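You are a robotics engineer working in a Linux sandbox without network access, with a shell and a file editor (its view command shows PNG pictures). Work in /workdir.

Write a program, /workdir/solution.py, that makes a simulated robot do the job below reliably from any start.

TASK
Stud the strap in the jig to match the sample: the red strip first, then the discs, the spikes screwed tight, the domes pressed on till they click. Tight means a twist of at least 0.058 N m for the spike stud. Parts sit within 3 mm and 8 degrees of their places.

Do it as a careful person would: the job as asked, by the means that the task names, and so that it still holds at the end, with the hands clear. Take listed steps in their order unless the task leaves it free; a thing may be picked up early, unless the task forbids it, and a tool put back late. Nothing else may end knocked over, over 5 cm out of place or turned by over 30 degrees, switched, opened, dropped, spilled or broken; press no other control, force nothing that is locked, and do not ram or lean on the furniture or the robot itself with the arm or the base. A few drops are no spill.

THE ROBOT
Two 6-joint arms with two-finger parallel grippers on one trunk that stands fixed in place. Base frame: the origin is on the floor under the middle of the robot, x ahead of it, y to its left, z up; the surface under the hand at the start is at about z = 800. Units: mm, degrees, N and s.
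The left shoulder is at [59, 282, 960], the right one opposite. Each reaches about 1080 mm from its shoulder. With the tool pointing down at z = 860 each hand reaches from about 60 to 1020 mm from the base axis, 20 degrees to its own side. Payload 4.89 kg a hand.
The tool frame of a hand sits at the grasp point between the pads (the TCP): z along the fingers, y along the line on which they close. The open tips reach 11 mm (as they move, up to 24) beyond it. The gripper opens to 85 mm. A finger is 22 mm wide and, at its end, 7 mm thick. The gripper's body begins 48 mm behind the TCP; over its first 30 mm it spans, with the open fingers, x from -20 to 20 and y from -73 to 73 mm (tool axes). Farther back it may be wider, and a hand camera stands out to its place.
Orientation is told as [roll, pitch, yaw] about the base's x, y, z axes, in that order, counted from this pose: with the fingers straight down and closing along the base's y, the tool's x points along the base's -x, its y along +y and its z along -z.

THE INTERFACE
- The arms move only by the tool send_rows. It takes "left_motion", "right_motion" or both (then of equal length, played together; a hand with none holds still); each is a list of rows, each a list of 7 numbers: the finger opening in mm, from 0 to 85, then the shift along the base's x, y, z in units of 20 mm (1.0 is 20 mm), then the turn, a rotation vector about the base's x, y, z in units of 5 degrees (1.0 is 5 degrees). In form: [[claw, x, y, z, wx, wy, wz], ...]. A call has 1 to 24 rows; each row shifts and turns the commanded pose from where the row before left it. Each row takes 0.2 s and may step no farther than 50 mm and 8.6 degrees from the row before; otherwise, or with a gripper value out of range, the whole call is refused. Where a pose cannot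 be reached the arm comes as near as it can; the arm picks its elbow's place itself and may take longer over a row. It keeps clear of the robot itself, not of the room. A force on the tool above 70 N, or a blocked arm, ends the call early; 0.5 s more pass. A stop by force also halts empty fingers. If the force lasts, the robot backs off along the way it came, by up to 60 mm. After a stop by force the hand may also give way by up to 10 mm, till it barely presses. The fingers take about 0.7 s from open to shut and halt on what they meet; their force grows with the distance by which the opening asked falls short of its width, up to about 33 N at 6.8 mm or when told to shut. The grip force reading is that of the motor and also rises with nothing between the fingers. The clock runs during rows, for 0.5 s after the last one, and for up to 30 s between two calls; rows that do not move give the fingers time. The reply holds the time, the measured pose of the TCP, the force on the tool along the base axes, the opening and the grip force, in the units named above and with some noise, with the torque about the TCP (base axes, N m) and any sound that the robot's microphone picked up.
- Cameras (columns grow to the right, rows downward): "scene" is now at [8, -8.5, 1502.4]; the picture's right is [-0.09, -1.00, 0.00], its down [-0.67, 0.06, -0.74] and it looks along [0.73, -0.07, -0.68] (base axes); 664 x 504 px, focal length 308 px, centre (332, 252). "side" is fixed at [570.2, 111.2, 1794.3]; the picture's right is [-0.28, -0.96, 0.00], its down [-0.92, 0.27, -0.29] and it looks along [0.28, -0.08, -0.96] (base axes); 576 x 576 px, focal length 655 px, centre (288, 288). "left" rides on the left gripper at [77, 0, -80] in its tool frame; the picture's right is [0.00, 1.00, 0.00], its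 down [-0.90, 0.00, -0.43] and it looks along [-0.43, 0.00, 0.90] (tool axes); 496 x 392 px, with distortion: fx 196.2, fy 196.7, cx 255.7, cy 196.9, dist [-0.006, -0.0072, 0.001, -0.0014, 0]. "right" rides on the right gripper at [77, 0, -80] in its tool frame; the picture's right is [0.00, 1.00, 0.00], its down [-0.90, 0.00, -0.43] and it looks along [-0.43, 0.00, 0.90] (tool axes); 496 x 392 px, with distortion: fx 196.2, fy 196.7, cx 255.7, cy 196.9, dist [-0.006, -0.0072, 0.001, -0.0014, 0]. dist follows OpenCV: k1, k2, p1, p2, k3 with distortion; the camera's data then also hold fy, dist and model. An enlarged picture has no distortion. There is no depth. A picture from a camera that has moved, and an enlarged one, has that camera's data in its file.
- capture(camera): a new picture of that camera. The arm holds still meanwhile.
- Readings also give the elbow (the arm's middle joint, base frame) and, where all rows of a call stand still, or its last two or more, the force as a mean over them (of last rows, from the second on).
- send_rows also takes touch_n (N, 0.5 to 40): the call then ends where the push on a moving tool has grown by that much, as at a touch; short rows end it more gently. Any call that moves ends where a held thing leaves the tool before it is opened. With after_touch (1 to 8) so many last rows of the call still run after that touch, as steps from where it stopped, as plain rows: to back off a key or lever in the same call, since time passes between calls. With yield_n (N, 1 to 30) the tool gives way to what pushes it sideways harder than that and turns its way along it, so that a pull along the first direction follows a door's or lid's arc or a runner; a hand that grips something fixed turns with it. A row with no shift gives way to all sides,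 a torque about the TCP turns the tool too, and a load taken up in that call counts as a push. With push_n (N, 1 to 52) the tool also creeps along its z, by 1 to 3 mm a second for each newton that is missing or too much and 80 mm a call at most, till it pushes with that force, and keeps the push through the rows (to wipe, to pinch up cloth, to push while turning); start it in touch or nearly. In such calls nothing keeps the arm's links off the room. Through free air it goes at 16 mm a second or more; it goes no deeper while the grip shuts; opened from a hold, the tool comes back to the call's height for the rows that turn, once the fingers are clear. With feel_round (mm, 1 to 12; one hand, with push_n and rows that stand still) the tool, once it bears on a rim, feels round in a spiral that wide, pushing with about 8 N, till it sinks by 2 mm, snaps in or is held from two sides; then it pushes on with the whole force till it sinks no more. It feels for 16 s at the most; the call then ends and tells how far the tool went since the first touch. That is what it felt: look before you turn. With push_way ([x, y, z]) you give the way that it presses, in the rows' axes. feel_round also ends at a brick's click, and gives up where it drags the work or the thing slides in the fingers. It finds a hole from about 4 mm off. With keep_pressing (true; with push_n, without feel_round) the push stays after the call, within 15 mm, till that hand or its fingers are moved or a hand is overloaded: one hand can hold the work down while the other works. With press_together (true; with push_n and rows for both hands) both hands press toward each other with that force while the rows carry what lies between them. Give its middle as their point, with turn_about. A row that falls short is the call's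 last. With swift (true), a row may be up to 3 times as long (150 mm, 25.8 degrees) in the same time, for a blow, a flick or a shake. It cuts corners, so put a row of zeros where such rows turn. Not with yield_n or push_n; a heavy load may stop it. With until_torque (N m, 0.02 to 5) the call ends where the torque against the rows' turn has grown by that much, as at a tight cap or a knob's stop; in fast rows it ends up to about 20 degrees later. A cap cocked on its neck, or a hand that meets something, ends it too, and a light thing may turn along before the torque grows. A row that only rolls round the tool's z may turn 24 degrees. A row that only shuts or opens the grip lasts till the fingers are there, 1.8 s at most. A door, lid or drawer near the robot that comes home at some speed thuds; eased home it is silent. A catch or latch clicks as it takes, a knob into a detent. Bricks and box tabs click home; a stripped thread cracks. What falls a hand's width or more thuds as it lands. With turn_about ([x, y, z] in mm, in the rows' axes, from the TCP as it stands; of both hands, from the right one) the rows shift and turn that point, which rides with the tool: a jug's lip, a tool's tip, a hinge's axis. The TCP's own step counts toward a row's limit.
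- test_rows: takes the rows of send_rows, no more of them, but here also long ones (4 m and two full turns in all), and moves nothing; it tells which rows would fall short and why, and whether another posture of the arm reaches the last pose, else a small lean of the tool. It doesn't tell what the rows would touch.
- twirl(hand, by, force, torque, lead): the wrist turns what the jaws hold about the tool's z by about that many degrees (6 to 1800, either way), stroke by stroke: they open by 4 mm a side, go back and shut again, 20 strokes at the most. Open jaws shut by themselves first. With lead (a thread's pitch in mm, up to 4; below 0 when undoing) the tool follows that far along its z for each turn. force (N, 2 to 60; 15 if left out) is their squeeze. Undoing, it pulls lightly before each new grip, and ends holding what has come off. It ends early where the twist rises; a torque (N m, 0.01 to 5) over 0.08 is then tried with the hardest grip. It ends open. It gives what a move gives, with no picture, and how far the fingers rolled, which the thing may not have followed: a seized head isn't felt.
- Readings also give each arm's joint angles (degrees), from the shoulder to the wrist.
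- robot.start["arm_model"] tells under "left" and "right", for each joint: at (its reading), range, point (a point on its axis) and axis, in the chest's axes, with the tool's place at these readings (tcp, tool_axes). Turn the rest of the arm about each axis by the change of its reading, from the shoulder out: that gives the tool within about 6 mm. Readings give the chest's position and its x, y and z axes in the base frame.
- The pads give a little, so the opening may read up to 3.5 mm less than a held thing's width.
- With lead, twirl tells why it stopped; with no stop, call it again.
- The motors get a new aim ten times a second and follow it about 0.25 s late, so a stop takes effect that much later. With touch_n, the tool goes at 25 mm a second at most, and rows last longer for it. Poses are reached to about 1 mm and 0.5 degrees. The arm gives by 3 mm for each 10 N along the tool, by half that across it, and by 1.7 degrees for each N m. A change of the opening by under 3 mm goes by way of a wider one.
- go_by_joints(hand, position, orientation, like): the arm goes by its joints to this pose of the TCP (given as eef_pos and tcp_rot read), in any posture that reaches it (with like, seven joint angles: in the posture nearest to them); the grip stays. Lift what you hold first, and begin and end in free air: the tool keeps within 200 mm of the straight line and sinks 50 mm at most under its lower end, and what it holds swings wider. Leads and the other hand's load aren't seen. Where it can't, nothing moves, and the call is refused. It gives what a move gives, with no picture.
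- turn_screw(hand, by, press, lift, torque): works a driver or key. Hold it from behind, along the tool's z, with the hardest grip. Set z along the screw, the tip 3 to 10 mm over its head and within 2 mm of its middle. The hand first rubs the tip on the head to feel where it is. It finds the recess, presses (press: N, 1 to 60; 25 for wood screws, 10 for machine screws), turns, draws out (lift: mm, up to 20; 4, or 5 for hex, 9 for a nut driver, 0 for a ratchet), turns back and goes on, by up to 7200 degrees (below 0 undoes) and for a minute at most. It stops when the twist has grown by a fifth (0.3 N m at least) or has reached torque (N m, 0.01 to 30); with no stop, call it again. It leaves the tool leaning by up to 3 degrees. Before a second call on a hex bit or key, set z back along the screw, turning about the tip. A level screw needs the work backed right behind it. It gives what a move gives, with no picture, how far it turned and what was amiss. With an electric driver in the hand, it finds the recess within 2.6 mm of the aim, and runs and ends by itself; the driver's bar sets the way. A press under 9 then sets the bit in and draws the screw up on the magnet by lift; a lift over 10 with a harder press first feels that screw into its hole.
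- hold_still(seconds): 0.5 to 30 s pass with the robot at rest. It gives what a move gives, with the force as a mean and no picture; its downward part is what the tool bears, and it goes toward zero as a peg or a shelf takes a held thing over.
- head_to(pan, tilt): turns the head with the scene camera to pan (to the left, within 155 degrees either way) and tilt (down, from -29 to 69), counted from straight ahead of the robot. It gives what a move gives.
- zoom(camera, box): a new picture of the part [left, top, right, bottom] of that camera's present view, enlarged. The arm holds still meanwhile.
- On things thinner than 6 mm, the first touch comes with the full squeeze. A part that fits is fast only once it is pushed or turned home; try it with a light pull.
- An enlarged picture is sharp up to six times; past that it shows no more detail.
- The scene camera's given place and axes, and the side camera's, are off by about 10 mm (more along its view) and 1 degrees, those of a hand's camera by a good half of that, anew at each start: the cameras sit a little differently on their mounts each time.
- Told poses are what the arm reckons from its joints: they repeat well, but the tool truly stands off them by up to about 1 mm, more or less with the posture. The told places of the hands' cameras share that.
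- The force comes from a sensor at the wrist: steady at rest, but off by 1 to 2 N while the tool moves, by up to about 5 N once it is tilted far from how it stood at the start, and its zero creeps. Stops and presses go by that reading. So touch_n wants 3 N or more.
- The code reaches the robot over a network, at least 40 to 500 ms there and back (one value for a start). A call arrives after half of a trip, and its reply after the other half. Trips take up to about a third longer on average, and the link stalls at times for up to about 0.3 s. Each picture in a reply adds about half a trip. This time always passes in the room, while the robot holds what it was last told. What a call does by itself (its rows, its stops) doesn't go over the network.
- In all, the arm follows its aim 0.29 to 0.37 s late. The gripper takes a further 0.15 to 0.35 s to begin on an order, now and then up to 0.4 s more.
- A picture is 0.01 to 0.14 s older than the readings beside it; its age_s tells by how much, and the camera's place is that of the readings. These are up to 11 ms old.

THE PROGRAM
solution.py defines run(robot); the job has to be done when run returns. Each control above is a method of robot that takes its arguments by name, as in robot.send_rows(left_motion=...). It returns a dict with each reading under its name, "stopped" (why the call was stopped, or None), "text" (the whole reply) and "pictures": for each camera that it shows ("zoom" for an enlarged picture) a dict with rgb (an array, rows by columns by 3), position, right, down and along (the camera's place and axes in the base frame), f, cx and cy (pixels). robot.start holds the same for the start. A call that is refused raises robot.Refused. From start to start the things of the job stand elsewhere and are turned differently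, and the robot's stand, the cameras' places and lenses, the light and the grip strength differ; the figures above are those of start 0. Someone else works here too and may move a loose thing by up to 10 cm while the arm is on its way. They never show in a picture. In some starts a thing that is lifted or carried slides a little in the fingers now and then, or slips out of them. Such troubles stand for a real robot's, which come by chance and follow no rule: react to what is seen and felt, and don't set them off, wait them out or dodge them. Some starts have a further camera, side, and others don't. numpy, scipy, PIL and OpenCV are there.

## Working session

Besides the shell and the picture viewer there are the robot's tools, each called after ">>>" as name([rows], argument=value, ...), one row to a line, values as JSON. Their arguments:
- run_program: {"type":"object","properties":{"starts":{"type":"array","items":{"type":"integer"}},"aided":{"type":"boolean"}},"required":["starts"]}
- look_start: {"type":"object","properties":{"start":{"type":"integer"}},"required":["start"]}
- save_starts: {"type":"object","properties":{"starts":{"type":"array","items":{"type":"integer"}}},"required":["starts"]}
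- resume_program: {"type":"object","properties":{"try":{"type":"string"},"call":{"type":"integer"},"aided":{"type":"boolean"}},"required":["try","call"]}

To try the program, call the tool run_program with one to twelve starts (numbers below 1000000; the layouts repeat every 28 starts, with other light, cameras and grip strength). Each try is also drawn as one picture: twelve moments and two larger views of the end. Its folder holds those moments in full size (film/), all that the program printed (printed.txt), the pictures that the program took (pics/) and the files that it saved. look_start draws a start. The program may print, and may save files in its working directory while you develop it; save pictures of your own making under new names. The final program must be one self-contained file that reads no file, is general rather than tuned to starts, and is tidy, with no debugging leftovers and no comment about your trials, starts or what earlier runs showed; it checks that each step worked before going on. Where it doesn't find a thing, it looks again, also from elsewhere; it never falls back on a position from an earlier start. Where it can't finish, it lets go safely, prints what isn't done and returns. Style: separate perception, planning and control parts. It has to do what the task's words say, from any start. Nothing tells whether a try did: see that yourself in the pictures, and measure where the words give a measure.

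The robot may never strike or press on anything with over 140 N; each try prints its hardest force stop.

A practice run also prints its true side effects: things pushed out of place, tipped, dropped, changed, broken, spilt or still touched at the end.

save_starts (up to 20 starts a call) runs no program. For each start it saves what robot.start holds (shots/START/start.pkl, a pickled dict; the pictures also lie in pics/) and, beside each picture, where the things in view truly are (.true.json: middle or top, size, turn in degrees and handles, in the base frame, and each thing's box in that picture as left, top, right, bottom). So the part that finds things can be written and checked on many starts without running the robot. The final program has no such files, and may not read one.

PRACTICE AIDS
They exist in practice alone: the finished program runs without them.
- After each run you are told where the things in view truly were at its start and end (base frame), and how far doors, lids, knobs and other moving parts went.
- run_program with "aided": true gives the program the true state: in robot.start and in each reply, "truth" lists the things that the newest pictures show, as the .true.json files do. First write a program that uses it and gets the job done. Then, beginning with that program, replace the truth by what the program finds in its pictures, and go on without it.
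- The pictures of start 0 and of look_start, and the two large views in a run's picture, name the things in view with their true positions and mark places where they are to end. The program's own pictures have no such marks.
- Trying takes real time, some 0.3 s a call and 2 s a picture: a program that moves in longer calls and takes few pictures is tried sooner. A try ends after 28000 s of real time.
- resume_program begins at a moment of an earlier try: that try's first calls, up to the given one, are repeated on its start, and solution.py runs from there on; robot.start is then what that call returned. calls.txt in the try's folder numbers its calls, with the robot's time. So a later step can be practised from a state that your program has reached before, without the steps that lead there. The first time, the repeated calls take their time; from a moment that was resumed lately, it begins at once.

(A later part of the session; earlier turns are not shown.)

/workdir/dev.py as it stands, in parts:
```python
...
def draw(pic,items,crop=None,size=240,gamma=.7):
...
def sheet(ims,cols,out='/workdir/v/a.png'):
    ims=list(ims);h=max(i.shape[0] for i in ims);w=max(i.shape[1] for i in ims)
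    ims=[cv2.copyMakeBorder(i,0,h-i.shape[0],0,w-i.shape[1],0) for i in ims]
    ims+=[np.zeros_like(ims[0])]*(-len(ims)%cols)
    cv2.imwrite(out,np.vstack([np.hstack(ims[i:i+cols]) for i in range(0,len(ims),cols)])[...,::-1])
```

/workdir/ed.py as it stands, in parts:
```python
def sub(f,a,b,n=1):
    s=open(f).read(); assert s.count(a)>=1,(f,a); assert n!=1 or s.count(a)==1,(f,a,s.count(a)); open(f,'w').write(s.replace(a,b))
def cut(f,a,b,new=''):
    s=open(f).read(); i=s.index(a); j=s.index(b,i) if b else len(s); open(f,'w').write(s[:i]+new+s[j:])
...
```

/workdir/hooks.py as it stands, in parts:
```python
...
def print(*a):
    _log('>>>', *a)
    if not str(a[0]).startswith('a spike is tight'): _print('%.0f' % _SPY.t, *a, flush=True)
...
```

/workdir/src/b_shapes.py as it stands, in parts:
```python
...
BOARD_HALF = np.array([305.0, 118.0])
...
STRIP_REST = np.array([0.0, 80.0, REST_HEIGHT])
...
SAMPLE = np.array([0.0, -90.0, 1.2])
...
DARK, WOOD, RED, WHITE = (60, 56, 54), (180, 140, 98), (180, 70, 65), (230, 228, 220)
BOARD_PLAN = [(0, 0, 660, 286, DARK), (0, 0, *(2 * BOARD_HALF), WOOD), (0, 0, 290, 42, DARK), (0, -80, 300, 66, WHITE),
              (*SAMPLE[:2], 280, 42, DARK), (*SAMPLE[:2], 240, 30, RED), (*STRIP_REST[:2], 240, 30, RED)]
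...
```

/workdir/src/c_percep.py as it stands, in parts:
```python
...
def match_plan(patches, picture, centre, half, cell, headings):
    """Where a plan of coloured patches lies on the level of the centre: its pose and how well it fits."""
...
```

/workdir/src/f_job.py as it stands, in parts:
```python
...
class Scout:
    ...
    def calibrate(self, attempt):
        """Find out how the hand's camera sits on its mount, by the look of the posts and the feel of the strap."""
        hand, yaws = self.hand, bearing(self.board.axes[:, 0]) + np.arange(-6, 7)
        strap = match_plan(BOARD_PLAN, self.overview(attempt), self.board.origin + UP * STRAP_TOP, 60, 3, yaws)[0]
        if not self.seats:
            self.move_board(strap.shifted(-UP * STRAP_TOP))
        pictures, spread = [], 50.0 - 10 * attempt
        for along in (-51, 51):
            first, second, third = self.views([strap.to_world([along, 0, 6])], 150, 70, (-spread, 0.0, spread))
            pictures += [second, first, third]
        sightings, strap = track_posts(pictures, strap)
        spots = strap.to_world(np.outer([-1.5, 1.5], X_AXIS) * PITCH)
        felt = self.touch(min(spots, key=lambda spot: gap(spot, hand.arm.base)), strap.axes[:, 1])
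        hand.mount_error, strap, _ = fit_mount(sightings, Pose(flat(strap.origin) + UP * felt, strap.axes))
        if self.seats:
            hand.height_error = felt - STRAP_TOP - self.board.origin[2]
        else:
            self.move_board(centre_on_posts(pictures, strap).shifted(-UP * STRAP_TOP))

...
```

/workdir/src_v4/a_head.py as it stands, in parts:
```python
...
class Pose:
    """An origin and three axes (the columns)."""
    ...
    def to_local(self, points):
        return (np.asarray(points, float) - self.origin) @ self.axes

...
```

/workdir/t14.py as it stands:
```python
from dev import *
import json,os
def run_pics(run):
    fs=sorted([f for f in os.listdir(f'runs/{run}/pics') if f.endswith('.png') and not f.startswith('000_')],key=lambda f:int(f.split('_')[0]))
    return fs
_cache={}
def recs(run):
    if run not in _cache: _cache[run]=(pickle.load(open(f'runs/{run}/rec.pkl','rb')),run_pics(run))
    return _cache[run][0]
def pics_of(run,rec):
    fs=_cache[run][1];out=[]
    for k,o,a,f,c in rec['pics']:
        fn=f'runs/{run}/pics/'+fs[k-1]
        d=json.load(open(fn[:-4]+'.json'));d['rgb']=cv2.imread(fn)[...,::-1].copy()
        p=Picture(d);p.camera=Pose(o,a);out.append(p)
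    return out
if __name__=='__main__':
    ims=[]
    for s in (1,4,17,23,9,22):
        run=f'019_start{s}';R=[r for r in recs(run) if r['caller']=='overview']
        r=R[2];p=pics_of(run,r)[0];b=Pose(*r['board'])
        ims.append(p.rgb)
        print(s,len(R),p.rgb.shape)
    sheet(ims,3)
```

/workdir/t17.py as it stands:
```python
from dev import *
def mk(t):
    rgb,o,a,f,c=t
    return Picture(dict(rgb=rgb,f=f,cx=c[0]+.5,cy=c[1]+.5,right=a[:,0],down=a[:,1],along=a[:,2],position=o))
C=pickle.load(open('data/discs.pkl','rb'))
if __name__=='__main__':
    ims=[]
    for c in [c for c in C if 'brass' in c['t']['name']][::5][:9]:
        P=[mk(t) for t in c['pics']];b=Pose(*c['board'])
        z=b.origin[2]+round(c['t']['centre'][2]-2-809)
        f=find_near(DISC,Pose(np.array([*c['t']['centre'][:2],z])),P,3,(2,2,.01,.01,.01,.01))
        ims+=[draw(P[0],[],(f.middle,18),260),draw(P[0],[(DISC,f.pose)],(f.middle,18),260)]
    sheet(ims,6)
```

```bash
cd /workdir; python3 - <<'E'
from ed import *
cut(B,'BOARD_PLAN = [','HUES =','''JIG_PLAN = [(0, 0, 350, 226, WOOD), (0, 0, 290, 42, DARK), (0, -80, 300, 66, WHITE),
            (*SAMPLE[:2], 280, 42, DARK), (*SAMPLE[:2], 240, 30, RED), (*STRIP_REST[:2], 240, 30, RED)]
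BOARD_PLAN = [(0, 0, 660, 286, DARK), (0, 0, *(2 * BOARD_HALF), WOOD)] + JIG_PLAN
''')
sub(F,'strap = match_plan(BOARD_PLAN, self.overview','strap = match_plan(JIG_PLAN, self.overview')
E
cat ed.py; sed -n '/^DARK/,/^HUES/p' src/b_shapes.py; tail -62 runs/020_start39/log.txt | cut -c1-170 | grep -v tighten
```

```text
def sub(f,a,b,n=1):
    s=open(f).read(); assert s.count(a)>=1,(f,a); assert n!=1 or s.count(a)==1,(f,a,s.count(a)); open(f,'w').write(s.replace(a,b))
def cut(f,a,b,new=''):
    s=open(f).read(); i=s.index(a); j=s.index(b,i) if b else len(s); open(f,'w').write(s[:i]+new+s[j:])
A,B,C,D,E_,F=['/workdir/src/'+n for n in ('a_head.py','b_shapes.py','c_percep.py','d_plan.py','e_control.py','f_job.py')]
DARK, WOOD, RED, WHITE = (60, 56, 54), (180, 140, 98), (180, 70, 65), (230, 228, 220)
JIG_PLAN = [(0, 0, 350, 226, WOOD), (0, 0, 290, 42, DARK), (0, -80, 300, 66, WHITE),
            (*SAMPLE[:2], 280, 42, DARK), (*SAMPLE[:2], 240, 30, RED), (*STRIP_REST[:2], 240, 30, RED)]
BOARD_PLAN = [(0, 0, 660, 286, DARK), (0, 0, *(2 * BOARD_HALF), WOOD)] + JIG_PLAN
HUES = {"red": 0.0, "brass": 48.0, "teal": 180.0}
[ 935|2126|c655]       ! stopped in row 15 (left hand): the held thing left the tool; the commanded pose is now the 
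[ 935|2126|c655] >>> setback: the left hand was stopped on its way
[ 938|2129|c657] search ['spike', 'dome'] [-308.   -1.   18.] 9
[ 951|2152|c669]   close left guess spike 0.37 t91 [-316.   -5.] -> spike 0.40 at [-315.7   -4.9   -2.7] tilt 91 err [ 0.2 -0.  -0.1] true tilt 92
[ 957|2160|c675]   close left guess spike 0.37 t107 [-335.  -87.] -> spike 0.33 at [-335.6  -86.9   -3.8] tilt 108 err [ 0.2 -0.2 -0.3] true tilt 107
[ 957|2161|c675] take left spike lean 34 head -89 x -2.1 hold 2.4
[ 966|2171|c680]   taken g12.4/35 F[ 1.   3.7 -1.7] [-2.09  0.   23.43]
[ 966|2171|c680] put down [-270.  -90.] head 285 tilt 14 fall 6.7
[ 984|2204|c692]    locate 0.46 [-0.18 -0.1   0.24]
[ 991|2213|c698]   close left guess spike 1.00 t0 [-270.  -90.] -> spike 0.37 at [-265.9  -88.5   13.1] tilt 1 err [-0.5  0.1 -0.4] true tilt 0
[ 991|2213|c698] take left spike lean -0 head 0 x -0.0 hold 2.0
[1002|2226|c704]   taken g12.4/35 F[0.2 1.7 0.5] [-0.47 -0.   25.57]
[1012|2249|c708]   down at 34.0 off [-0.5   0.58  4.36] fall -1.2 lean 0.5 g12.4/35 F[0.6 1.1 1.5]
[1022|2284|c714]   tug True g12.4/15 F[ 0.5  1.4 -0.6]
[1091|2465|c743]       ! stopped in row 14 (left hand): the torque grew by the amount asked; the commanded pose is  
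[1114|2520|c758]       ! stopped in row 12 (left hand): the torque grew by the amount asked; the commanded pose is  
[1150|2609|c782]       ! stopped in row 5 (left hand): the torque grew by the amount asked; the commanded pose is n 
[1162|2633|c792] >>> a spike is tight at 0.075 N m
[1172|2643|c799]   inspect spike 0.37 at [34.5  0.4 23.8] tilt 1 err [ 0.6 -0.4 -0.6] true tilt 0 off [ 0.14 -0.45 -0.18] tilt 1.4
[1172|2644|c799] >>> setback: there is no spike that a hand can get at
[1172|2644|c799] search ['spike', 'dome'] [-308.   -1.   18.] 50
[1185|2662|c811]   close left guess spike 0.31 t95 [-310.   -4.] -> spike 0.41 at [-315.6   -4.9   -2.7] tilt 91 err [ 0.  -0.2 -0.1] true tilt 92
[1185|2663|c811] >>> setback: there is no spike that a hand can get at
[1185|2663|c811] search ['spike', 'dome'] [-308.   -1.   18.] 50
[1198|2682|c823]   close left guess spike 0.38 t92 [-316.   -5.] -> spike 0.42 at [-315.6   -5.    -2.7] tilt 91 err [-0.1 -0.3 -0.1] true tilt 92
[1198|2682|c823] >>> setback: there is no spike that a hand can get at
[1198|2682|c823] search ['spike', 'dome'] [-308.   -1.   18.] 50
[1210|2702|c835]   close left guess spike 0.32 t99 [-311.   -2.] -> spike 0.42 at [-315.6   -4.7   -2.7] tilt 91 err [ 0.2 -0.2 -0.1] true tilt 92
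[1210|2702|c835] >>> setback: there is no spike that a hand can get at
[1210|2702|c835] search ['spike', 'dome'] [-308.   -1.   18.] 50
[1223|2723|c847]   close left guess spike 0.38 t95 [-316.   -5.] -> spike 0.43 at [-315.7   -5.    -2.7] tilt 92 err [-0.1 -0.1 -0.2] true tilt 92
[1223|2723|c847] >>> setback: there is no spike that a hand can get at
[1223|2723|c847] search ['spike', 'dome'] [-308.   -1.   18.] 50
[1235|2740|c859]   close left guess spike 0.30 t105 [-311.   -2.] -> spike 0.37 at [-315.9   -5.1   -1.6] tilt 85 err [-0.2  0.   0.9] true tilt 92
[1240|2748|c865]   close left guess spike 0.37 t85 [-316.   -5.] -> spike 0.44 at [-315.7   -5.1   -2.5] tilt 92 err [-0.2 -0.1  0. ] true tilt 92
[1240|2748|c865] >>> setback: there is no spike that a hand can get at
[1240|2748|c865] search ['spike', 'dome'] [-308.   -1.   18.] 50
[1254|2767|c877]   close left guess spike 0.31 t93 [-310.   -4.] -> spike 0.39 at [-315.6   -4.9   -2.7] tilt 93 err [ 0.1 -0.3 -0.2] true tilt 92
[1254|2768|c877] >>> setback: there is no spike that a hand can get at
[1254|2768|c877] search ['spike', 'dome'] [-308.   -1.   18.] 50
[1266|2791|c889]   close left guess spike 0.35 t92 [-316.   -5.] -> spike 0.39 at [-315.7   -5.    -2.7] tilt 91 err [-0.1 -0.1 -0.1] true tilt 92
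[1266|2791|c889] >>> setback: there is no spike that a hand can get at
[1266|2791|c889] search ['spike', 'dome'] [-308.   -1.   18.] 50
[1279|2809|c901]   close left guess spike 0.33 t97 [-310.   -4.] -> spike 0.41 at [-315.8   -4.8   -2.7] tilt 92 err [ 0.1 -0.1 -0.1] true tilt 92
[1279|2809|c901] >>> setback: there is no spike that a hand can get at
[1279|2809|c901] search ['spike', 'dome'] [-308.   -1.   18.] 50
[1292|2828|c913]   close left guess spike 0.37 t92 [-316.   -5.] -> spike 0.44 at [-315.7   -4.8   -2.7] tilt 92 err [ 0.1 -0.1 -0.1] true tilt 92
[1292|2829|c913] >>> setback: there is no spike that a hand can get at
[1292|2829|c913] search ['spike', 'dome'] [-308.   -1.   18.] 50
[1305|2848|c925]   close left guess spike 0.30 t108 [-311.   -3.] -> spike 0.33 at [-315.8   -5.    -1.2] tilt 84 err [-0.1 -0.1  1.3] true tilt 92
[1310|2855|c931]   close left guess spike 0.33 t84 [-316.   -5.] -> spike 0.43 at [-315.6   -5.    -2.7] tilt 91 err [-0.  -0.2 -0.1] true tilt 92
[1310|2856|c931] >>> setback: there is no spike that a hand can get at
[1310|2856|c931] search ['spike', 'dome'] [-308.   -1.   18.] 50
[1323|2877|c943]   close left guess spike 0.32 t97 [-310.   -3.] -> spike 0.34 at [-315.9   -5.2   -1.4] tilt 85 err [-0.3  0.1  1.2] true tilt 92
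[1328|2885|c949]   close left guess spike 0.34 t85 [-316.   -5.] -> spike 0.40 at [-315.7   -4.9   -2.7] tilt 91 err [ 0.  -0.1 -0.1] true tilt 92
[1328|2885|c949] >>> gave up: a spike could not be mounted
[1333|2890|c950] >>> end 266 pictures inject 2
```

```bash
cd /workdir; grep -v -E "tighten|inspect|locate" runs/020_start53/log.txt | cut -c1-150 | awk 'NR>8' | head -150
```

```text
[  69| 128|c54]   close right guess disc 0.41 t1 [260. -35.] -> disc brass 0.43 at [260.3 -35.1  10. ] tilt 0 err [ 0.1 -1.2 -0.3] true tilt 0
[  75| 139|c60]   close right guess disc 0.38 t5 [260.  40.] -> disc teal 0.35 at [260.1  40.   10. ] tilt 0 err [ 0.3 -0.9 -0.3] true tilt 0
[ 108| 192|c79]   touch [835.47  59.61 812.73] felt 813.25
[ 108| 192|c79] cal left [-0.83 10.03 14.51] [ 0.46  0.07 -0.33] board [835.11   9.18 808.73] herr 0.52
[ 108| 192|c79] search ['spike', 'dome'] [-250.  -30.    0.] 9
[ 123| 223|c91]   close left guess spike 0.55 t0 [-287.   -5.] -> spike 0.34 at [-287.4   -5.3   13.1] tilt 1 err [ 0.6 -1.4 -0.2] true tilt 0
[ 129| 232|c97]   close left guess spike 0.45 t0 [-227.    6.] -> spike 0.45 at [-226.2    6.4   13.3] tilt 0 err [ 0.4 -1.6  0. ] true tilt 0
[ 144| 260|c109]   close left guess spike 0.34 t93 [-335.    6.] -> None
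[ 159| 287|c121]   close left guess dome 0.32 t1 [-251. -109.] -> dome 0.40 at [-250.5 -109.4    7. ] tilt 1 err [ 0.5 -1.3 -0.3] true tilt 0
[ 174| 314|c133]   close left guess dome 0.38 t1 [-218.  109.] -> dome 0.43 at [-218.3  108.7    6.9] tilt 1 err [ 0.6 -1.5 -0.4] true tilt 0
[ 189| 347|c145]   close left guess dome 0.24 t92 [-148.   19.] -> None
[ 203| 373|c157]   close left guess spike 0.25 t111 [-95. 112.] -> None
[ 219| 402|c169]   close left guess dome 0.27 t92 [-341. -101.] -> dome 0.36 at [-340.8 -100.8   -1.6] tilt 90 err [ 1.1 -1.   0.1] true tilt 90
[ 225| 411|c175]   close left guess spike 0.24 t86 [-324. -150.] -> None
[ 239| 437|c187]   close left guess spike 0.62 t0 [-388.   96.] -> spike 0.41 at [-388.    95.4    5.2] tilt 0 err [ 0.3 -0.8 -0. ] true tilt 0
[ 246| 447|c193]   close left guess spike 0.30 t86 [-328.   37.] -> spike 0.43 at [-328.1   36.8   -2.1] tilt 88 err [ 0.8 -1.7  0.6] true tilt 90
[ 256| 467|c204]   close left guess strip 0.33 t0 [ 0. 81.] -> strip 0.59 at [ 0.7 80.3  9.5] tilt 0 err [ 0.4 -1.4  0.2] true tilt 0
[ 269| 493|c222]   close left guess strip 0.59 t0 [ 0. 80.] -> strip 0.59 at [ 0.2 80.1  9.3] tilt 0 err [ 0.5 -1.5  0. ] true tilt 0
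[ 269| 493|c222] take left strip lean 20 head -90 x -7.7 hold 0.0
[ 281| 510|c227]   taken g30.0/28 F[-0.6 -1.1  0.1] [-7.77 -0.   26.07]
[ 288| 524|c230]   down at 0.0 off [ 0.   -0.03  3.97] fall 4.1 lean 20.2 g30.0/28 F[-0.1 -0.8  1.8]
[ 317| 574|c252]   close right guess disc 0.43 t0 [260. -35.] -> disc brass 0.37 at [260.1 -35.   10. ] tilt 0 err [ 0.1 -1.1 -0.3] true tilt 0
[ 317| 574|c252] take right disc lean -0 head -0 x -0.0 hold 2.8
[ 327| 588|c257]   taken g24.0/28 F[0.6 0.2 0.5] [ 0.03  0.   21.77]
[ 334| 601|c260]   down at 102.0 off [-0.56  0.05  8.2 ] fall 2.2 lean 0.1 g24.0/27 F[0.6 0.  0.6]
[ 334| 601|c260]   NOT FAST
[ 348| 629|c270]   down at 102.0 off [0.47 0.15 2.7 ] fall 2.2 lean 0.1 g24.0/28 F[ 1.1 -0.5  0.2]
[ 368| 666|c289]   close right guess disc 0.35 t0 [259.  40.] -> disc teal 0.36 at [259.6  40.3  10. ] tilt 0 err [ 0.2 -1.  -0.3] true tilt 0
[ 368| 666|c289] take right disc lean -0 head -0 x -0.0 hold 2.8
[ 378| 681|c294]   taken g24.0/28 F[ 0.7 -0.6  1.4] [-0.03 -0.   21.57]
[ 378| 686|c296]       ! INJECTED disc [259.  40.  47.]
[ 378| 686|c296] >>> setback: the right hand was stopped on its way
[ 385| 689|c298] search ['disc'] [259.  40.  25.] 9
[ 399| 715|c311]   close right guess disc 0.40 t5 [259.  40.] -> disc teal 0.32 at [259.1  40.   10. ] tilt 0 err [-0.1 -0.5 -0.3] true tilt 0
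[ 413| 739|c323]   close right guess disc 0.32 t0 [259.  40.] -> disc teal 0.37 at [259.1  40.3  10. ] tilt 0 err [-0.  -0.6 -0.3] true tilt 0
[ 413| 739|c323] take right disc lean -0 head -0 x -0.0 hold 2.8
[ 423| 752|c328]   taken g24.0/28 F[-0.2  0.5  0.4] [ 0.2   0.   22.47]
[ 430| 765|c331]   down at 34.0 off [0.29 0.04 8.  ] fall 1.5 lean 0.0 g24.0/28 F[0.1 1.3 0.3]
[ 430| 765|c331]   NOT FAST
[ 443| 797|c340]   down at 34.0 off [0.27 0.   2.  ] fall 1.5 lean 0.0 g24.0/28 F[0.4 0.9 2.2]
[ 464| 835|c359]   close right guess disc 0.36 t0 [200. -35.] -> disc teal 0.37 at [199.6 -35.   10. ] tilt 0 err [ 0.2 -0.8 -0.3] true tilt 0
[ 464| 835|c359] take right disc lean -0 head -0 x -0.0 hold 2.8
[ 474| 853|c364]   taken g24.0/28 F[0.  0.1 1. ] [ 0.13  0.   22.17]
[ 474| 860|c366]       ! INJECTED disc [ 83. -17.  47.]
[ 474| 860|c366] >>> setback: the right hand was stopped on its way
[ 482| 863|c368] search ['disc'] [ 83. -17.  25.] 9
[ 496| 889|c380]   close right guess disc 0.39 t15 [ 83. -18.] -> disc teal 0.39 at [ 83.5 -18.    8.4] tilt 15 err [ 0.2 -0.7  0.1] true tilt 14
[ 504| 902|c386]   close right guess disc 0.39 t15 [ 84. -18.] -> disc teal 0.37 at [ 83.6 -17.9   8.5] tilt 15 err [ 0.3 -0.8  0.3] true tilt 14
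[ 504| 904|c386] take right disc lean -0 head -0 x -7.8 hold 1.0
[ 515| 929|c391]   taken g23.6/28 F[-0.2  1.2  0.1] [-8.03  0.   24.05]
[ 515| 929|c391] put down [120.  60.] head 15 tilt 15 fall -3.0
[ 540| 973|c409]   close right guess disc 0.37 t0 [200.  40.] -> disc brass 0.31 at [200.4  39.7  10. ] tilt 0 err [ 0.1 -1.  -0.3] true tilt 0
[ 540| 974|c409] take right disc lean 10 head 1 x 7.2 hold 2.8
[ 550| 989|c414]   taken g24.0/28 F[-0.2  0.4  1.3] [ 7.04  0.   21.68]
[ 559|1005|c418]   down at -102.0 off [ 0.11 -0.02  3.1 ] fall 2.9 lean 9.9 g24.0/28 F[-0.3 -0.4  1.3]
[ 580|1040|c437]   close right guess disc 1.00 t0 [120.  60.] -> disc teal 0.36 at [121.5  60.2   2. ] tilt 0 err [ 0.3 -0.3 -0.3] true tilt 0
[ 580|1041|c437] take right disc lean -0 head 15 x -0.0 hold 1.4
[ 590|1062|c442]   taken g23.6/28 F[ 0.   0.1 -0.3] [ 0.4   0.   24.27]
[ 596|1075|c444]   down at -34.0 off [0.35 0.39 0.1 ] fall -0.3 lean 0.1 g23.6/28 F[-0.3  0.6  1.8]
[ 626|1113|c464]   close left guess spike 0.41 t0 [-389.   95.] -> spike 0.38 at [-388.9   94.5    5.1] tilt 0 err [ 0.2 -0.8 -0.2] true tilt 0
[ 626|1113|c464] take left spike lean -0 head 15 x 0.0 hold 2.0
[ 637|1125|c469]   taken g12.0/28 F[ 0.2 -0.3 -0.5] [ 0.34  0.   25.83]
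[ 648|1149|c474]   down at -102.0 off [-0.64  0.39  3.12] fall -1.5 lean 0.0 g12.0/28 F[ 0.1 -0.2  0.8]
[ 658|1208|c480]   tug True g12.0/15 F[ 0.  -0.2  0. ]
[ 800|1694|c550]       ! stopped in row 7 (left hand): the torque grew by the amount asked; the commanded pose is n 
[ 896|1988|c614]   close left guess spike 0.34 t1 [-289.   -6.] -> spike 0.34 at [-288.3   -6.1   13.1] tilt 1 err [ 0.7 -1.7 -0.1] true tilt 0
[ 896|1988|c614] take left spike lean -0 head 30 x 0.0 hold 2.1
[ 906|1998|c619]   taken g12.4/28 F[ 0.5 -0.4 -0.4] [-0.18  0.   26.52]
[ 906|2006|c621]       ! INJECTED spike [-203.   -4.   70.]
[ 906|2006|c621] >>> setback: the left hand was stopped on its way
[ 914|2008|c623] search ['spike', 'dome'] [-204.   -4.   43.] 9
[ 927|2031|c635]   close left guess spike 0.41 t0 [-203.   -3.] -> spike 0.36 at [-203.2   -4.    13. ] tilt 0 err [ 0.8 -0.8 -0.2] true tilt 0
[ 940|2050|c647]   close left guess spike 0.45 t0 [-228.    6.] -> spike 0.45 at [-227.3    6.    13. ] tilt 0 err [ 0.8 -1.8 -0.2] true tilt 0
[ 940|2050|c647] take left spike lean -0 head 45 x -0.0 hold 2.0
[ 951|2064|c653]   taken g12.4/28 F[ 0.5 -0.4  0.1] [-0.07  0.   25.52]
[ 959|2082|c656]   down at -34.0 off [-0.36  0.31  4.03] fall -1.2 lean 0.0 g12.4/28 F[ 0.4 -0.2  0.7]
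[ 969|2136|c662]   tug True g12.0/15 F[0.6 2.3 0. ]
[1214|2767|c799]   close left guess spike 0.36 t0 [-204.   -4.] -> spike 0.35 at [-203.6   -2.8   13.1] tilt 1 err [ 1.1 -1.3 -0.2] true tilt 0
[1214|2767|c799] take left spike lean -0 head -0 x 0.1 hold 2.0
[1225|2780|c804]   taken g12.4/28 F[ 0.7 -1.2  0. ] [ 0.58 -0.   25.08]
[1235|2801|c808]   down at 34.0 off [-0.56  0.59  4.17] fall -0.6 lean 0.0 g12.4/28 F[1.5 0.6 1.7]
[1245|2839|c814]   tug True g12.0/15 F[ 1.4  0.8 -0.8]
[1488|3585|c948]   close left guess spike 0.43 t88 [-330.   36.] -> spike 0.43 at [-330.2   35.7   -2.2] tilt 88 err [ 0.6 -1.7  0.6] true tilt 90
[1488|3585|c948] take left spike lean 14 head 99 x -6.8 hold 2.5
[1501|3605|c953]   taken g12.4/28 F[1.2 0.6 0.7] [-6.81  0.   22.86]
[1501|3605|c953] put down [-270.   45.] head 270 tilt 14 fall 2.9
[1524|3670|c966]   close left guess spike 1.00 t0 [-270.   45.] -> spike 0.32 at [-266.    45.5   13.1] tilt 1 err [ 0.4 -1.  -0.2] true tilt 0
[1524|3670|c966] take left spike lean -0 head -0 x 0.1 hold 2.0
[1535|3690|c971]   taken g12.0/28 F[ 1.8 -0.7  0.6] [-0.23 -0.   25.46]
[1535|3690|c971] put down [180. -75.] head 330 tilt 0 fall -1.1
[1566|3753|c990]   close right guess spike 1.00 t0 [180. -75.] -> spike 0.35 at [180.5 -74.7  13. ] tilt 0 err [-0.1 -1.1 -0.2] true tilt 0
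[1566|3753|c990] take right spike lean -0 head 15 x 0.0 hold 2.0
[1578|3770|c996]   taken g12.4/28 F[0.  0.2 1. ] [-0.26  0.   25.55]
[1588|3794|c1000]   down at 102.0 off [0.47 0.53 4.23] fall -1.2 lean 0.0 g12.4/28 F[-0.7  0.2  2.2]
[1598|3842|c1006]   tug True g12.4/14 F[ 0.3 -0.1  1.3]
[1694|4146|c1047]       ! stopped in row 6 (right hand): the torque grew by the amount asked; the commanded pose is  
[1786|4441|c1104]       ! stopped in row 9 (right hand): the torque grew by the amount asked; the commanded pose is  
[1809|4519|c1123]       ! stopped in row 3 (right hand): the torque grew by the amount asked; the commanded pose is  
[1838|4575|c1143]   close left guess dome 0.40 t1 [-254. -111.] -> dome 0.44 at [-251.8 -109.5    7. ] tilt 1 err [ 0.3 -1.2 -0.3] true tilt 0
[1838|4576|c1143] take left dome lean -0 head -0 x 0.1 hold 1.9
[1849|4591|c1148]   taken g14.4/28 F[ 1.8 -0.3  0.1] [ 0.49  0.   25.63]
[1849|4605|c1150]       ! INJECTED dome [-68.  -0.  69.]
[1849|4605|c1150] >>> setback: the left hand was stopped on its way
[1857|4609|c1152] search ['spike', 'dome'] [-68.  -0.  43.] 9
[1870|4637|c1164]   close left guess spike 0.24 t106 [-20. -11.] -> None
[1884|4666|c1176]   close left guess spike 0.25 t110 [ -22. -101.] -> spike 0.34 at [-34.7 -89.9  25.2] tilt 2
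[1907|4709|c1194]   close left guess dome 0.29 t90 [-151.  -21.] -> None
[1947|4782|c1219]   close right guess dome 0.44 t91 [71. 82.] -> dome 0.50 at [70.4 81.7  7.1] tilt 91 err [ 0.3 -0.6 -0.2] true tilt 90
[1968|4820|c1232]   close left guess dome 0.43 t1 [-222.  107.] -> dome 0.45 at [-219.5  108.3    7. ] tilt 1 err [ 1.1 -1.8 -0.3] true tilt 0
[1968|4820|c1232] take left dome lean -0 head -0 x 0.1 hold 1.9
[1980|4837|c1238]   taken g14.4/28 F[1.2 0.  0.5] [ 0.22 -0.   25.72]
[1987|4854|c1241]       !  snap
[1987|4854|c1241]   down at -68.0 off [0.09 0.23 0.23] fall -1.3 lean 1.0 g14.4/28 F[1.1 1.4 0.1]
[2003|4883|c1254]   close left guess dome 0.36 t90 [-344. -103.] -> dome 0.38 at [-344.  -102.9   -1.6] tilt 91 err [ 0.9 -1.2  0.1] true tilt 90
[2003|4883|c1254] take left dome lean 17 head 108 x -6.0 hold 2.7
[2015|4900|c1259]   taken g14.0/28 F[1.5 0.8 1.2] [-6.17  0.   22.27]
[2015|4900|c1259] put down [-270.  -90.] head 300 tilt 14 fall 3.5
[2021|4924|c1262]       ! INJECTED dome [-255.  -81.   35.]
[2021|4924|c1262] >>> setback: the left hand was stopped on its way
[2028|4929|c1264] search ['spike', 'dome'] [-269.  -89.   18.] 9
[2042|4959|c1276]   close left guess dome 0.38 t1 [-266.  -87.] -> dome 0.48 at [-265.6  -86.8    7. ] tilt 1 err [ 1.  -1.5 -0.3] true tilt 0
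[2056|4986|c1288]   close left guess dome 0.48 t1 [-266.  -86.] -> dome 0.49 at [-265.4  -86.5    6.9] tilt 1 err [ 0.8 -1.6 -0.4] true tilt 0
[2056|4987|c1288] take left dome lean -0 head -0 x 0.0 hold 1.9
[2066|5006|c1293]   taken g14.0/28 F[1.3 0.1 0.8] [-0.05  0.   25.47]
[2074|5029|c1296]       !  snap
[2074|5029|c1296]   down at 0.0 off [0.05 0.2  0.58] fall -1.1 lean 0.6 g14.0/27 F[ 1.7  0.3 -0.1]
[2088|5059|c1309]   close left guess dome 0.50 t91 [70. 82.] -> dome 0.39 at [71.  82.6  7.1] tilt 91 err [ 0.7 -1.2 -0.2] true tilt 90
[2088|5060|c1309] take left dome lean 30 head -69 x 2.8 hold 2.6
[2099|5082|c1314]   taken g13.2/28 F[ 1.  -0.7  0.2] [ 3.19  6.84 22.6 ]
[2099|5082|c1314] put down [-120.   75.] head 60 tilt 88 fall -5.6
[2115|5116|c1326]   close left guess dome 1.00 t88 [-120.   75.] -> dome 0.50 at [-118.3   76.6    7.1] tilt 91 err [ 0.9 -1.8 -0.2] true tilt 90
[2115|5116|c1326] take left dome lean 17 head 59 x -6.1 hold 2.6
[2125|5133|c1331]   taken g14.0/28 F[1.6 1.  0.6] [-6.26 -0.   21.97]
[2125|5133|c1331] put down [-120.   75.] head 90 tilt 14 fall 3.5
[2152|5194|c1349]   close left guess dome 1.00 t0 [-120.   75.] -> dome 0.46 at [-122.2   75.9    7.3] tilt 0 err [-0.  -1.2  0. ] true tilt 0
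[2152|5194|c1349] take left dome lean -0 head -15 x -0.0 hold 1.8
[2157|5202|c1351] >>> CAP
[2157|5202|c1351] >>> end 307 pictures inject 5
```

```bash
cd /workdir; cat t21.py; grep -n -B8 "left the tool" runs/020_start39/log.txt | cut -c1-170; grep -n "left the tool" runs/0{18,19,20}*/log.txt | cut -c1-120
```

```text
from dev import *
from t14 import recs
def scene(s):
    st=pickle.load(open(f'shots/{s}/start.pkl','rb'))
    arms=[Arm(st,k) for k in ('left','right')]
    b=Pose(*recs(f'019_start{s}')[-1]['board']) 
    strap=b@Pose(UP*4);seats=[Seat(STRIP,strap,stub=12)];ps=[];sample=[]
    for k,o in enumerate(POST_OFFSETS):
        sh=SPIKE if k%2==0 else DOME;L=POST_TOP[sh]-4;ps.append(Part(posts([L]),strap@Pose(X_AXIS*o)));lv=3
        if k%2==0: seats.append(Seat(DISC,strap@Pose(X_AXIS*o+UP*3),colour='teal',stub=9));lv=7
        seats.append(Seat(sh,strap@Pose(X_AXIS*o+UP*lv),stub=L-lv));sample.append(Part(sh,b@Pose(SAMPLE+X_AXIS*o+UP*(4+lv))))
    return arms,b,seats,ps+sample
def show(m,b):
    if m is None: return 'None'
    p=m.pick;s='%s lean %.0f head %.0f hold %.1f tipz %.1f at %s cost %.1f'%(p.arm.side,np.degrees(np.arcsin(-p.tool.axes[2,0])),bearing(-p.tool.axes[:,0]),p.grip.hold,lowest_corner(p.tool,p.grip.width)-b.origin[2],b.to_local(p.tool.origin).round(),m.cost)
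    if m.seat: return s+' -> seat'
    t=p.grip.tool_on(m.spot,m.heading,m.tilt)
    return s+' -> %s tilt %.0f head %.0f toollean %.0f fall %.1f'%(b.to_local(m.spot)[:2].round(),m.tilt,m.heading,180-t.tilt,p.grip.fall(m.tilt))
if __name__=='__main__':
  for s in (5,9,1):
    arms,b,seats,fix=scene(s);print('==',s,b.origin)
    def go(name,part,extra=[]):
        t=time.time();pl=Planner(arms,b,part,fix+extra+[part]);S=[x for x in seats if x.shape is part.shape]
        d=pl.direct_move(arms,S);m=d or pl.preparing_move(arms,S)
        print('%-16s %.1fs'%(name,time.time()-t),show(m,b))
    go('strip rest',Part(STRIP,b@Pose(STRIP_REST)))
    for sg in (1,-1): go('strip propped',Part(STRIP,b@Pose(np.array([5,sg*9,10.6]),turn(X_AXIS,-sg*26))))
    go('strip on posts',Part(STRIP,b@Pose(np.array([12,3,16.]),turn(UP,3))))
    go('strip board',Part(STRIP,b@Pose(np.array([20,48,0.]),turn(UP,1))))
    go('strip askew',Part(STRIP,b@Pose(np.array([20,60,8.]),turn(UP,15))))
    strip=[seats[0]]
    go('disc rest',Part(DISC,b@Pose(DISC_RESTS[2]),colour='teal'),strip)
    for h in (0,90,180,270):
        go('disc prop %d'%h,Part(DISC,DISC.resting(b.to_world([34,0,7])+8*b.axes@direction(h),b.axes@upright(h,25)),colour='teal'),strip)
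    go('disc flat jig',Part(DISC,b@Pose(np.array([50,5,7.])),colour='teal'),strip)
    go('disc board',Part(DISC,b@Pose(np.array([150,70,0.])),colour='teal'),strip)
    go('disc board2',Part(DISC,b@Pose(np.array([100,-40,1.])),colour='teal'),strip)
    go('disc table',Part(DISC,b@Pose(np.array([340,20,-8.7])),colour='teal'),strip)
    go('spike lying',Part(SPIKE,SPIKE.resting(b.to_world([-200,20,0]),upright(40,107))),strip)
    go('spike jig',Part(SPIKE,SPIKE.resting(b.to_world([-51,8,7]),upright(10,107))),strip)
    go('dome up',Part(DOME,DOME.resting(b.to_world([-200,20,0]),upright(40,180))),strip)
92-[ 886|2035|c624]   tighten 0.065 [-0.02 -0.01 -0.01  0.    0.08  0.13  0.13  0.03  0.03  0.03] roll -151 g12.1/35 F[0.  1.4 0.4]
93-[ 906|2087|c636]   tighten 0.063 [-0.01 -0.01 -0.02 -0.01  0.09  0.09  0.04  0.04  0.03] roll -158 g12.4/34 F[-0.1  1.8  1. ]
94-[ 906|2087|c636] >>> a spike is tight at 0.063 N m
95-[ 916|2100|c643]   inspect spike 0.44 at [-33.8   0.2  23.9] tilt 0 err [ 0.5  0.1 -0.6] true tilt 0 off [ 0.1  -0.19 -0.11] tilt 0.4
96-[ 922|2109|c649]   close left guess spike 0.39 t89 [-327.   22.] -> spike 0.37 at [-326.3   22.3   -2.6] tilt 90 err [-0.6 -0.5 -0.1] true tilt 90
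97-[ 922|2109|c649] take left spike lean 16 head 82 x -5.5 hold 2.3
98-[ 931|2120|c654]   taken g12.1/35 F[-0.3  0.9  0.5] [-5.01 -0.   23.1 ]
99-[ 931|2120|c654] put down [-270.  -45.] head 270 tilt 14 fall 4.3
100:[ 935|2126|c655]       ! stopped in row 15 (left hand): the held thing left the tool; the commanded pose is now the 
runs/019_start11/log.txt:197:[2376|3509|c1908]       ! stopped in row 1 (left hand): the held thing left the tool; the c
runs/019_start11/log.txt:280:[2883|4474|c2332]       ! stopped in row 1 (left hand): the held thing left the tool; the c
runs/019_start11/log.txt:300:[2964|4623|c2406]       ! stopped in row 3 (left hand): the held thing left the tool; the c
runs/019_start11/log.txt:772:[5269|10696|c3947]       ! stopped in row 11 (left hand): the held thing left the tool; the
runs/019_start2/log.txt:185:[1024|1670|c859]       ! stopped in row 4 (left hand): the held thing left the tool; the com
runs/019_start23/log.txt:39:[ 296| 500|c270]       ! stopped in row 1 (left hand): the held thing left the tool; the com
runs/019_start23/log.txt:67:[ 395| 735|c372]       ! stopped in row 1 (left hand): the held thing left the tool; the com
runs/019_start3/log.txt:104:[ 836|1262|c700]       ! stopped in row 4 (left hand): the held thing left the tool; the com
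runs/019_start3/log.txt:433:[15144|21204|c11359]       ! stopped in row 4 (right hand): the held thing left the tool; th
runs/019_start6/log.txt:458:[2717|5415|c1808]       ! stopped in row 16 (left hand): the held thing left the tool; the c
runs/019_start6/log.txt:745:[3869|7729|c2566]       ! stopped in row 8 (left hand): the held thing left the tool; the co
runs/019_start6/log.txt:776:[3986|7928|c2649]       ! stopped in row 1 (left hand): the held thing left the tool; the co
runs/020_start39/log.txt:100:[ 935|2126|c655]       ! stopped in row 15 (left hand): the held thing left the tool; the c
runs/020_start50/log.txt:56:[ 476| 834|c345]       ! stopped in row 21 (left hand): the held thing left the tool; the co
```

```bash
cd /workdir; cat > t30.py <<'E'
from t14 import *
run='020_start39';R=[r for r in recs(run) if r['caller']=='see_small_part']
r=R[-1];P=pics_of(run,r)
print([t for t in r['truth'] if 'spike' in t['name']])
R2=[r for r in recs(run) if r['caller']=='search'];Q=pics_of(run,R2[-1])
sheet([p.rgb for p in P+Q],3)
E
python3 t30.py
```

```text
[{'name': 'spike stud', 'centre': [885.0, 93.0, 833.0], 'size': [12.0, 12.0, 26.0], 'yaw': -56.0, 'tilt': 0, 'foot_top_z': [820.0, 846.0]}, {'name': 'spike stud', 'centre': [885.0, 25.0, 833.0], 'size': [12.0, 12.0, 26.0], 'yaw': -52.0, 'tilt': 0, 'foot_top_z': [820.0, 846.0]}, {'name': 'spike stud', 'centre': [886.0, 161.0, 833.0], 'size': [12.0, 12.0, 26.0], 'yaw': 2.0, 'tilt': 0, 'foot_top_z': [820.0, 846.0]}, {'name': 'spike stud', 'centre': [880.0, 375.0, 806.0], 'size': [12.0, 12.0, 26.0], 'yaw': -68.0, 'tilt': 92, 'foot_top_z': [797.0, 815.0]}]
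```

View /workdir/v/a.png

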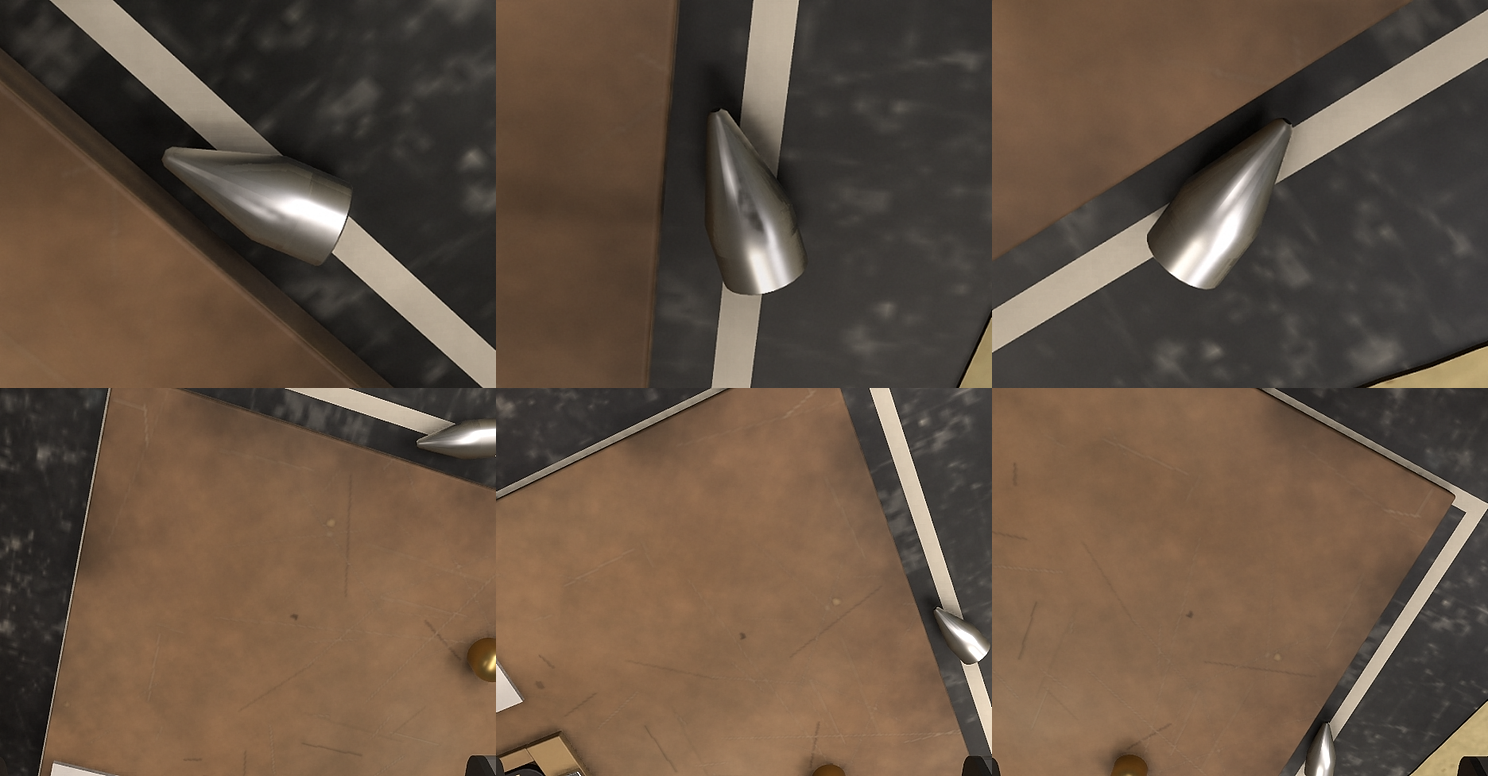

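```bash
cd /workdir; cat t26.py; cat > t31.py <<'E'
from t14 import *
runs=sorted(r for r in os.listdir('runs') if r[:3] in('019','020','018'))
for run in runs:
    seen=set()
    for i,r in enumerate(recs(run)):
        b=Pose(*r['board'])
        for t in r['truth']:
            if 'concho' in t['name'] and t['tilt']>5:
                k=(tuple(np.round(np.array(t['centre'])/8)),round(t['tilt']/10))
                if k not in seen: seen.add(k);print(run,i,r['caller'],t['name'][:5],b.to_local(t['centre']).round(),t['tilt'])
E
python3 t31.py; grep -c "INJECTED disc" runs/0{19,20}*/log.txt | grep -v ":0"
```

```text
from dev import *
from t17 import mk,C
import multiprocessing as mp
def job(c):
    P=[mk(t) for t in c['pics']];b=Pose(*c['board']);t=c['t'];cen=np.array(t['centre'],float)
    g=Terrain(b,[Seat(STRIP,b@Pose(UP*4))]).height
    t0=time.time();S=search_parts((DISC,),P,cen+[3,-2,0],12,g,2)
    s=min(S,key=lambda s:gap(s.middle,cen)-30*s.score)
    return (t['name'][:5],t['tilt'],b.to_local(cen).round(),'->',disc_colour(s.pose,P),'%.2f'%s.score,round(s.pose.tilt),(s.middle-cen).round(1),round(time.time()-t0,1))
if __name__=='__main__':
    with mp.Pool(2) as p: R=p.map(job,C)
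    for r in R:
        if r[1]>2 or r[6]>4 or float(r[5])<.3 or np.abs(r[7]).max()>1.3 or r[4][:4]!=r[0][:4]: print(*r)
    print(len(R),np.mean([r[8] for r in R]))
019_start11 36 locate_post teal  [42. -6. 46.] 6
019_start11 267 locate_post teal  [-35. -15.  43.] 17
019_start11 278 locate_post teal  [-43.  -4.  44.] 20
019_start11 280 locate_post brass [-88. -10.  39.] 16
019_start11 311 locate_post teal  [-29.  -6.  44.] 10
019_start11 317 locate_post teal  [-42.  -4.  44.] 10
019_start11 326 locate_post teal  [-29.  -7.  44.] 20
019_start11 330 search teal  [-58.  29.   7.] 170
019_start11 333 locate_post teal  [-42.  -4.  43.] 155
019_start11 334 inspect teal  [-34.   0.  10.] 180
019_start11 356 locate_post teal  [-34.   0.  10.] 180
019_start2 113 search teal  [-27.  -4.  14.] 30
019_start25 42 locate_post brass [-95.  -5.  47.] 7
019_start3 99 search teal  [-24.   0.  15.] 21
019_start3 1219 locate_post teal  [-34.  -1.  46.] 21
019_start3 1751 search teal  [-27.   7.  15.] 20
019_start6 67 locate_post brass [-94.  -7.  45.] 9
020_start53 50 search teal  [ 83. -18.   8.] 14
runs/020_start34/log.txt:2
runs/020_start35/log.txt:1
runs/020_start39/log.txt:2
runs/020_start53/log.txt:2
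```

```bash
cd /workdir; cat > t32.py <<'E'
from t14 import *
run='019_start11';R=recs(run);ims=[]
for i in (330,331,334,335):
    r=R[i];P=pics_of(run,r);t=[t for t in r['truth'] if 'concho' in t['name'] and t['tilt']>150]
    print(i,r['caller'],len(P),t)
    if t: ims+=[draw(p,[],(np.array(t[0]['centre']),22),300,1) for p in P[:3]]
R=recs('020_start53');r=[r for r in R if r['caller']=='see_small_part']
for q in r[:4:3]:
    ims+=[draw(p,[],(q['targets'][0],22),300,1) for p in pics_of('020_start53',q)]
sheet(ims,6)
E
python3 t32.py
```

```text
330 search 3 [{'name': 'teal concho disc', 'centre': [913.0, 119.0, 815.0], 'size': [24.0, 24.0, 4.0], 'yaw': -1.0, 'tilt': 170, 'foot_top_z': [811.0, 819.0]}]
331 look_closely 3 [{'name': 'teal concho disc', 'centre': [913.0, 119.0, 815.0], 'size': [24.0, 24.0, 4.0], 'yaw': -1.0, 'tilt': 170, 'foot_top_z': [811.0, 819.0]}]
334 inspect 2 [{'name': 'teal concho disc', 'centre': [885.0, 96.0, 818.0], 'size': [24.0, 24.0, 4.0], 'yaw': -28.0, 'tilt': 180, 'foot_top_z': [816.0, 820.0]}]
335 look_closely 3 [{'name': 'teal concho disc', 'centre': [885.0, 96.0, 818.0], 'size': [24.0, 24.0, 4.0], 'yaw': -28.0, 'tilt': 180, 'foot_top_z': [816.0, 820.0]}]
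```

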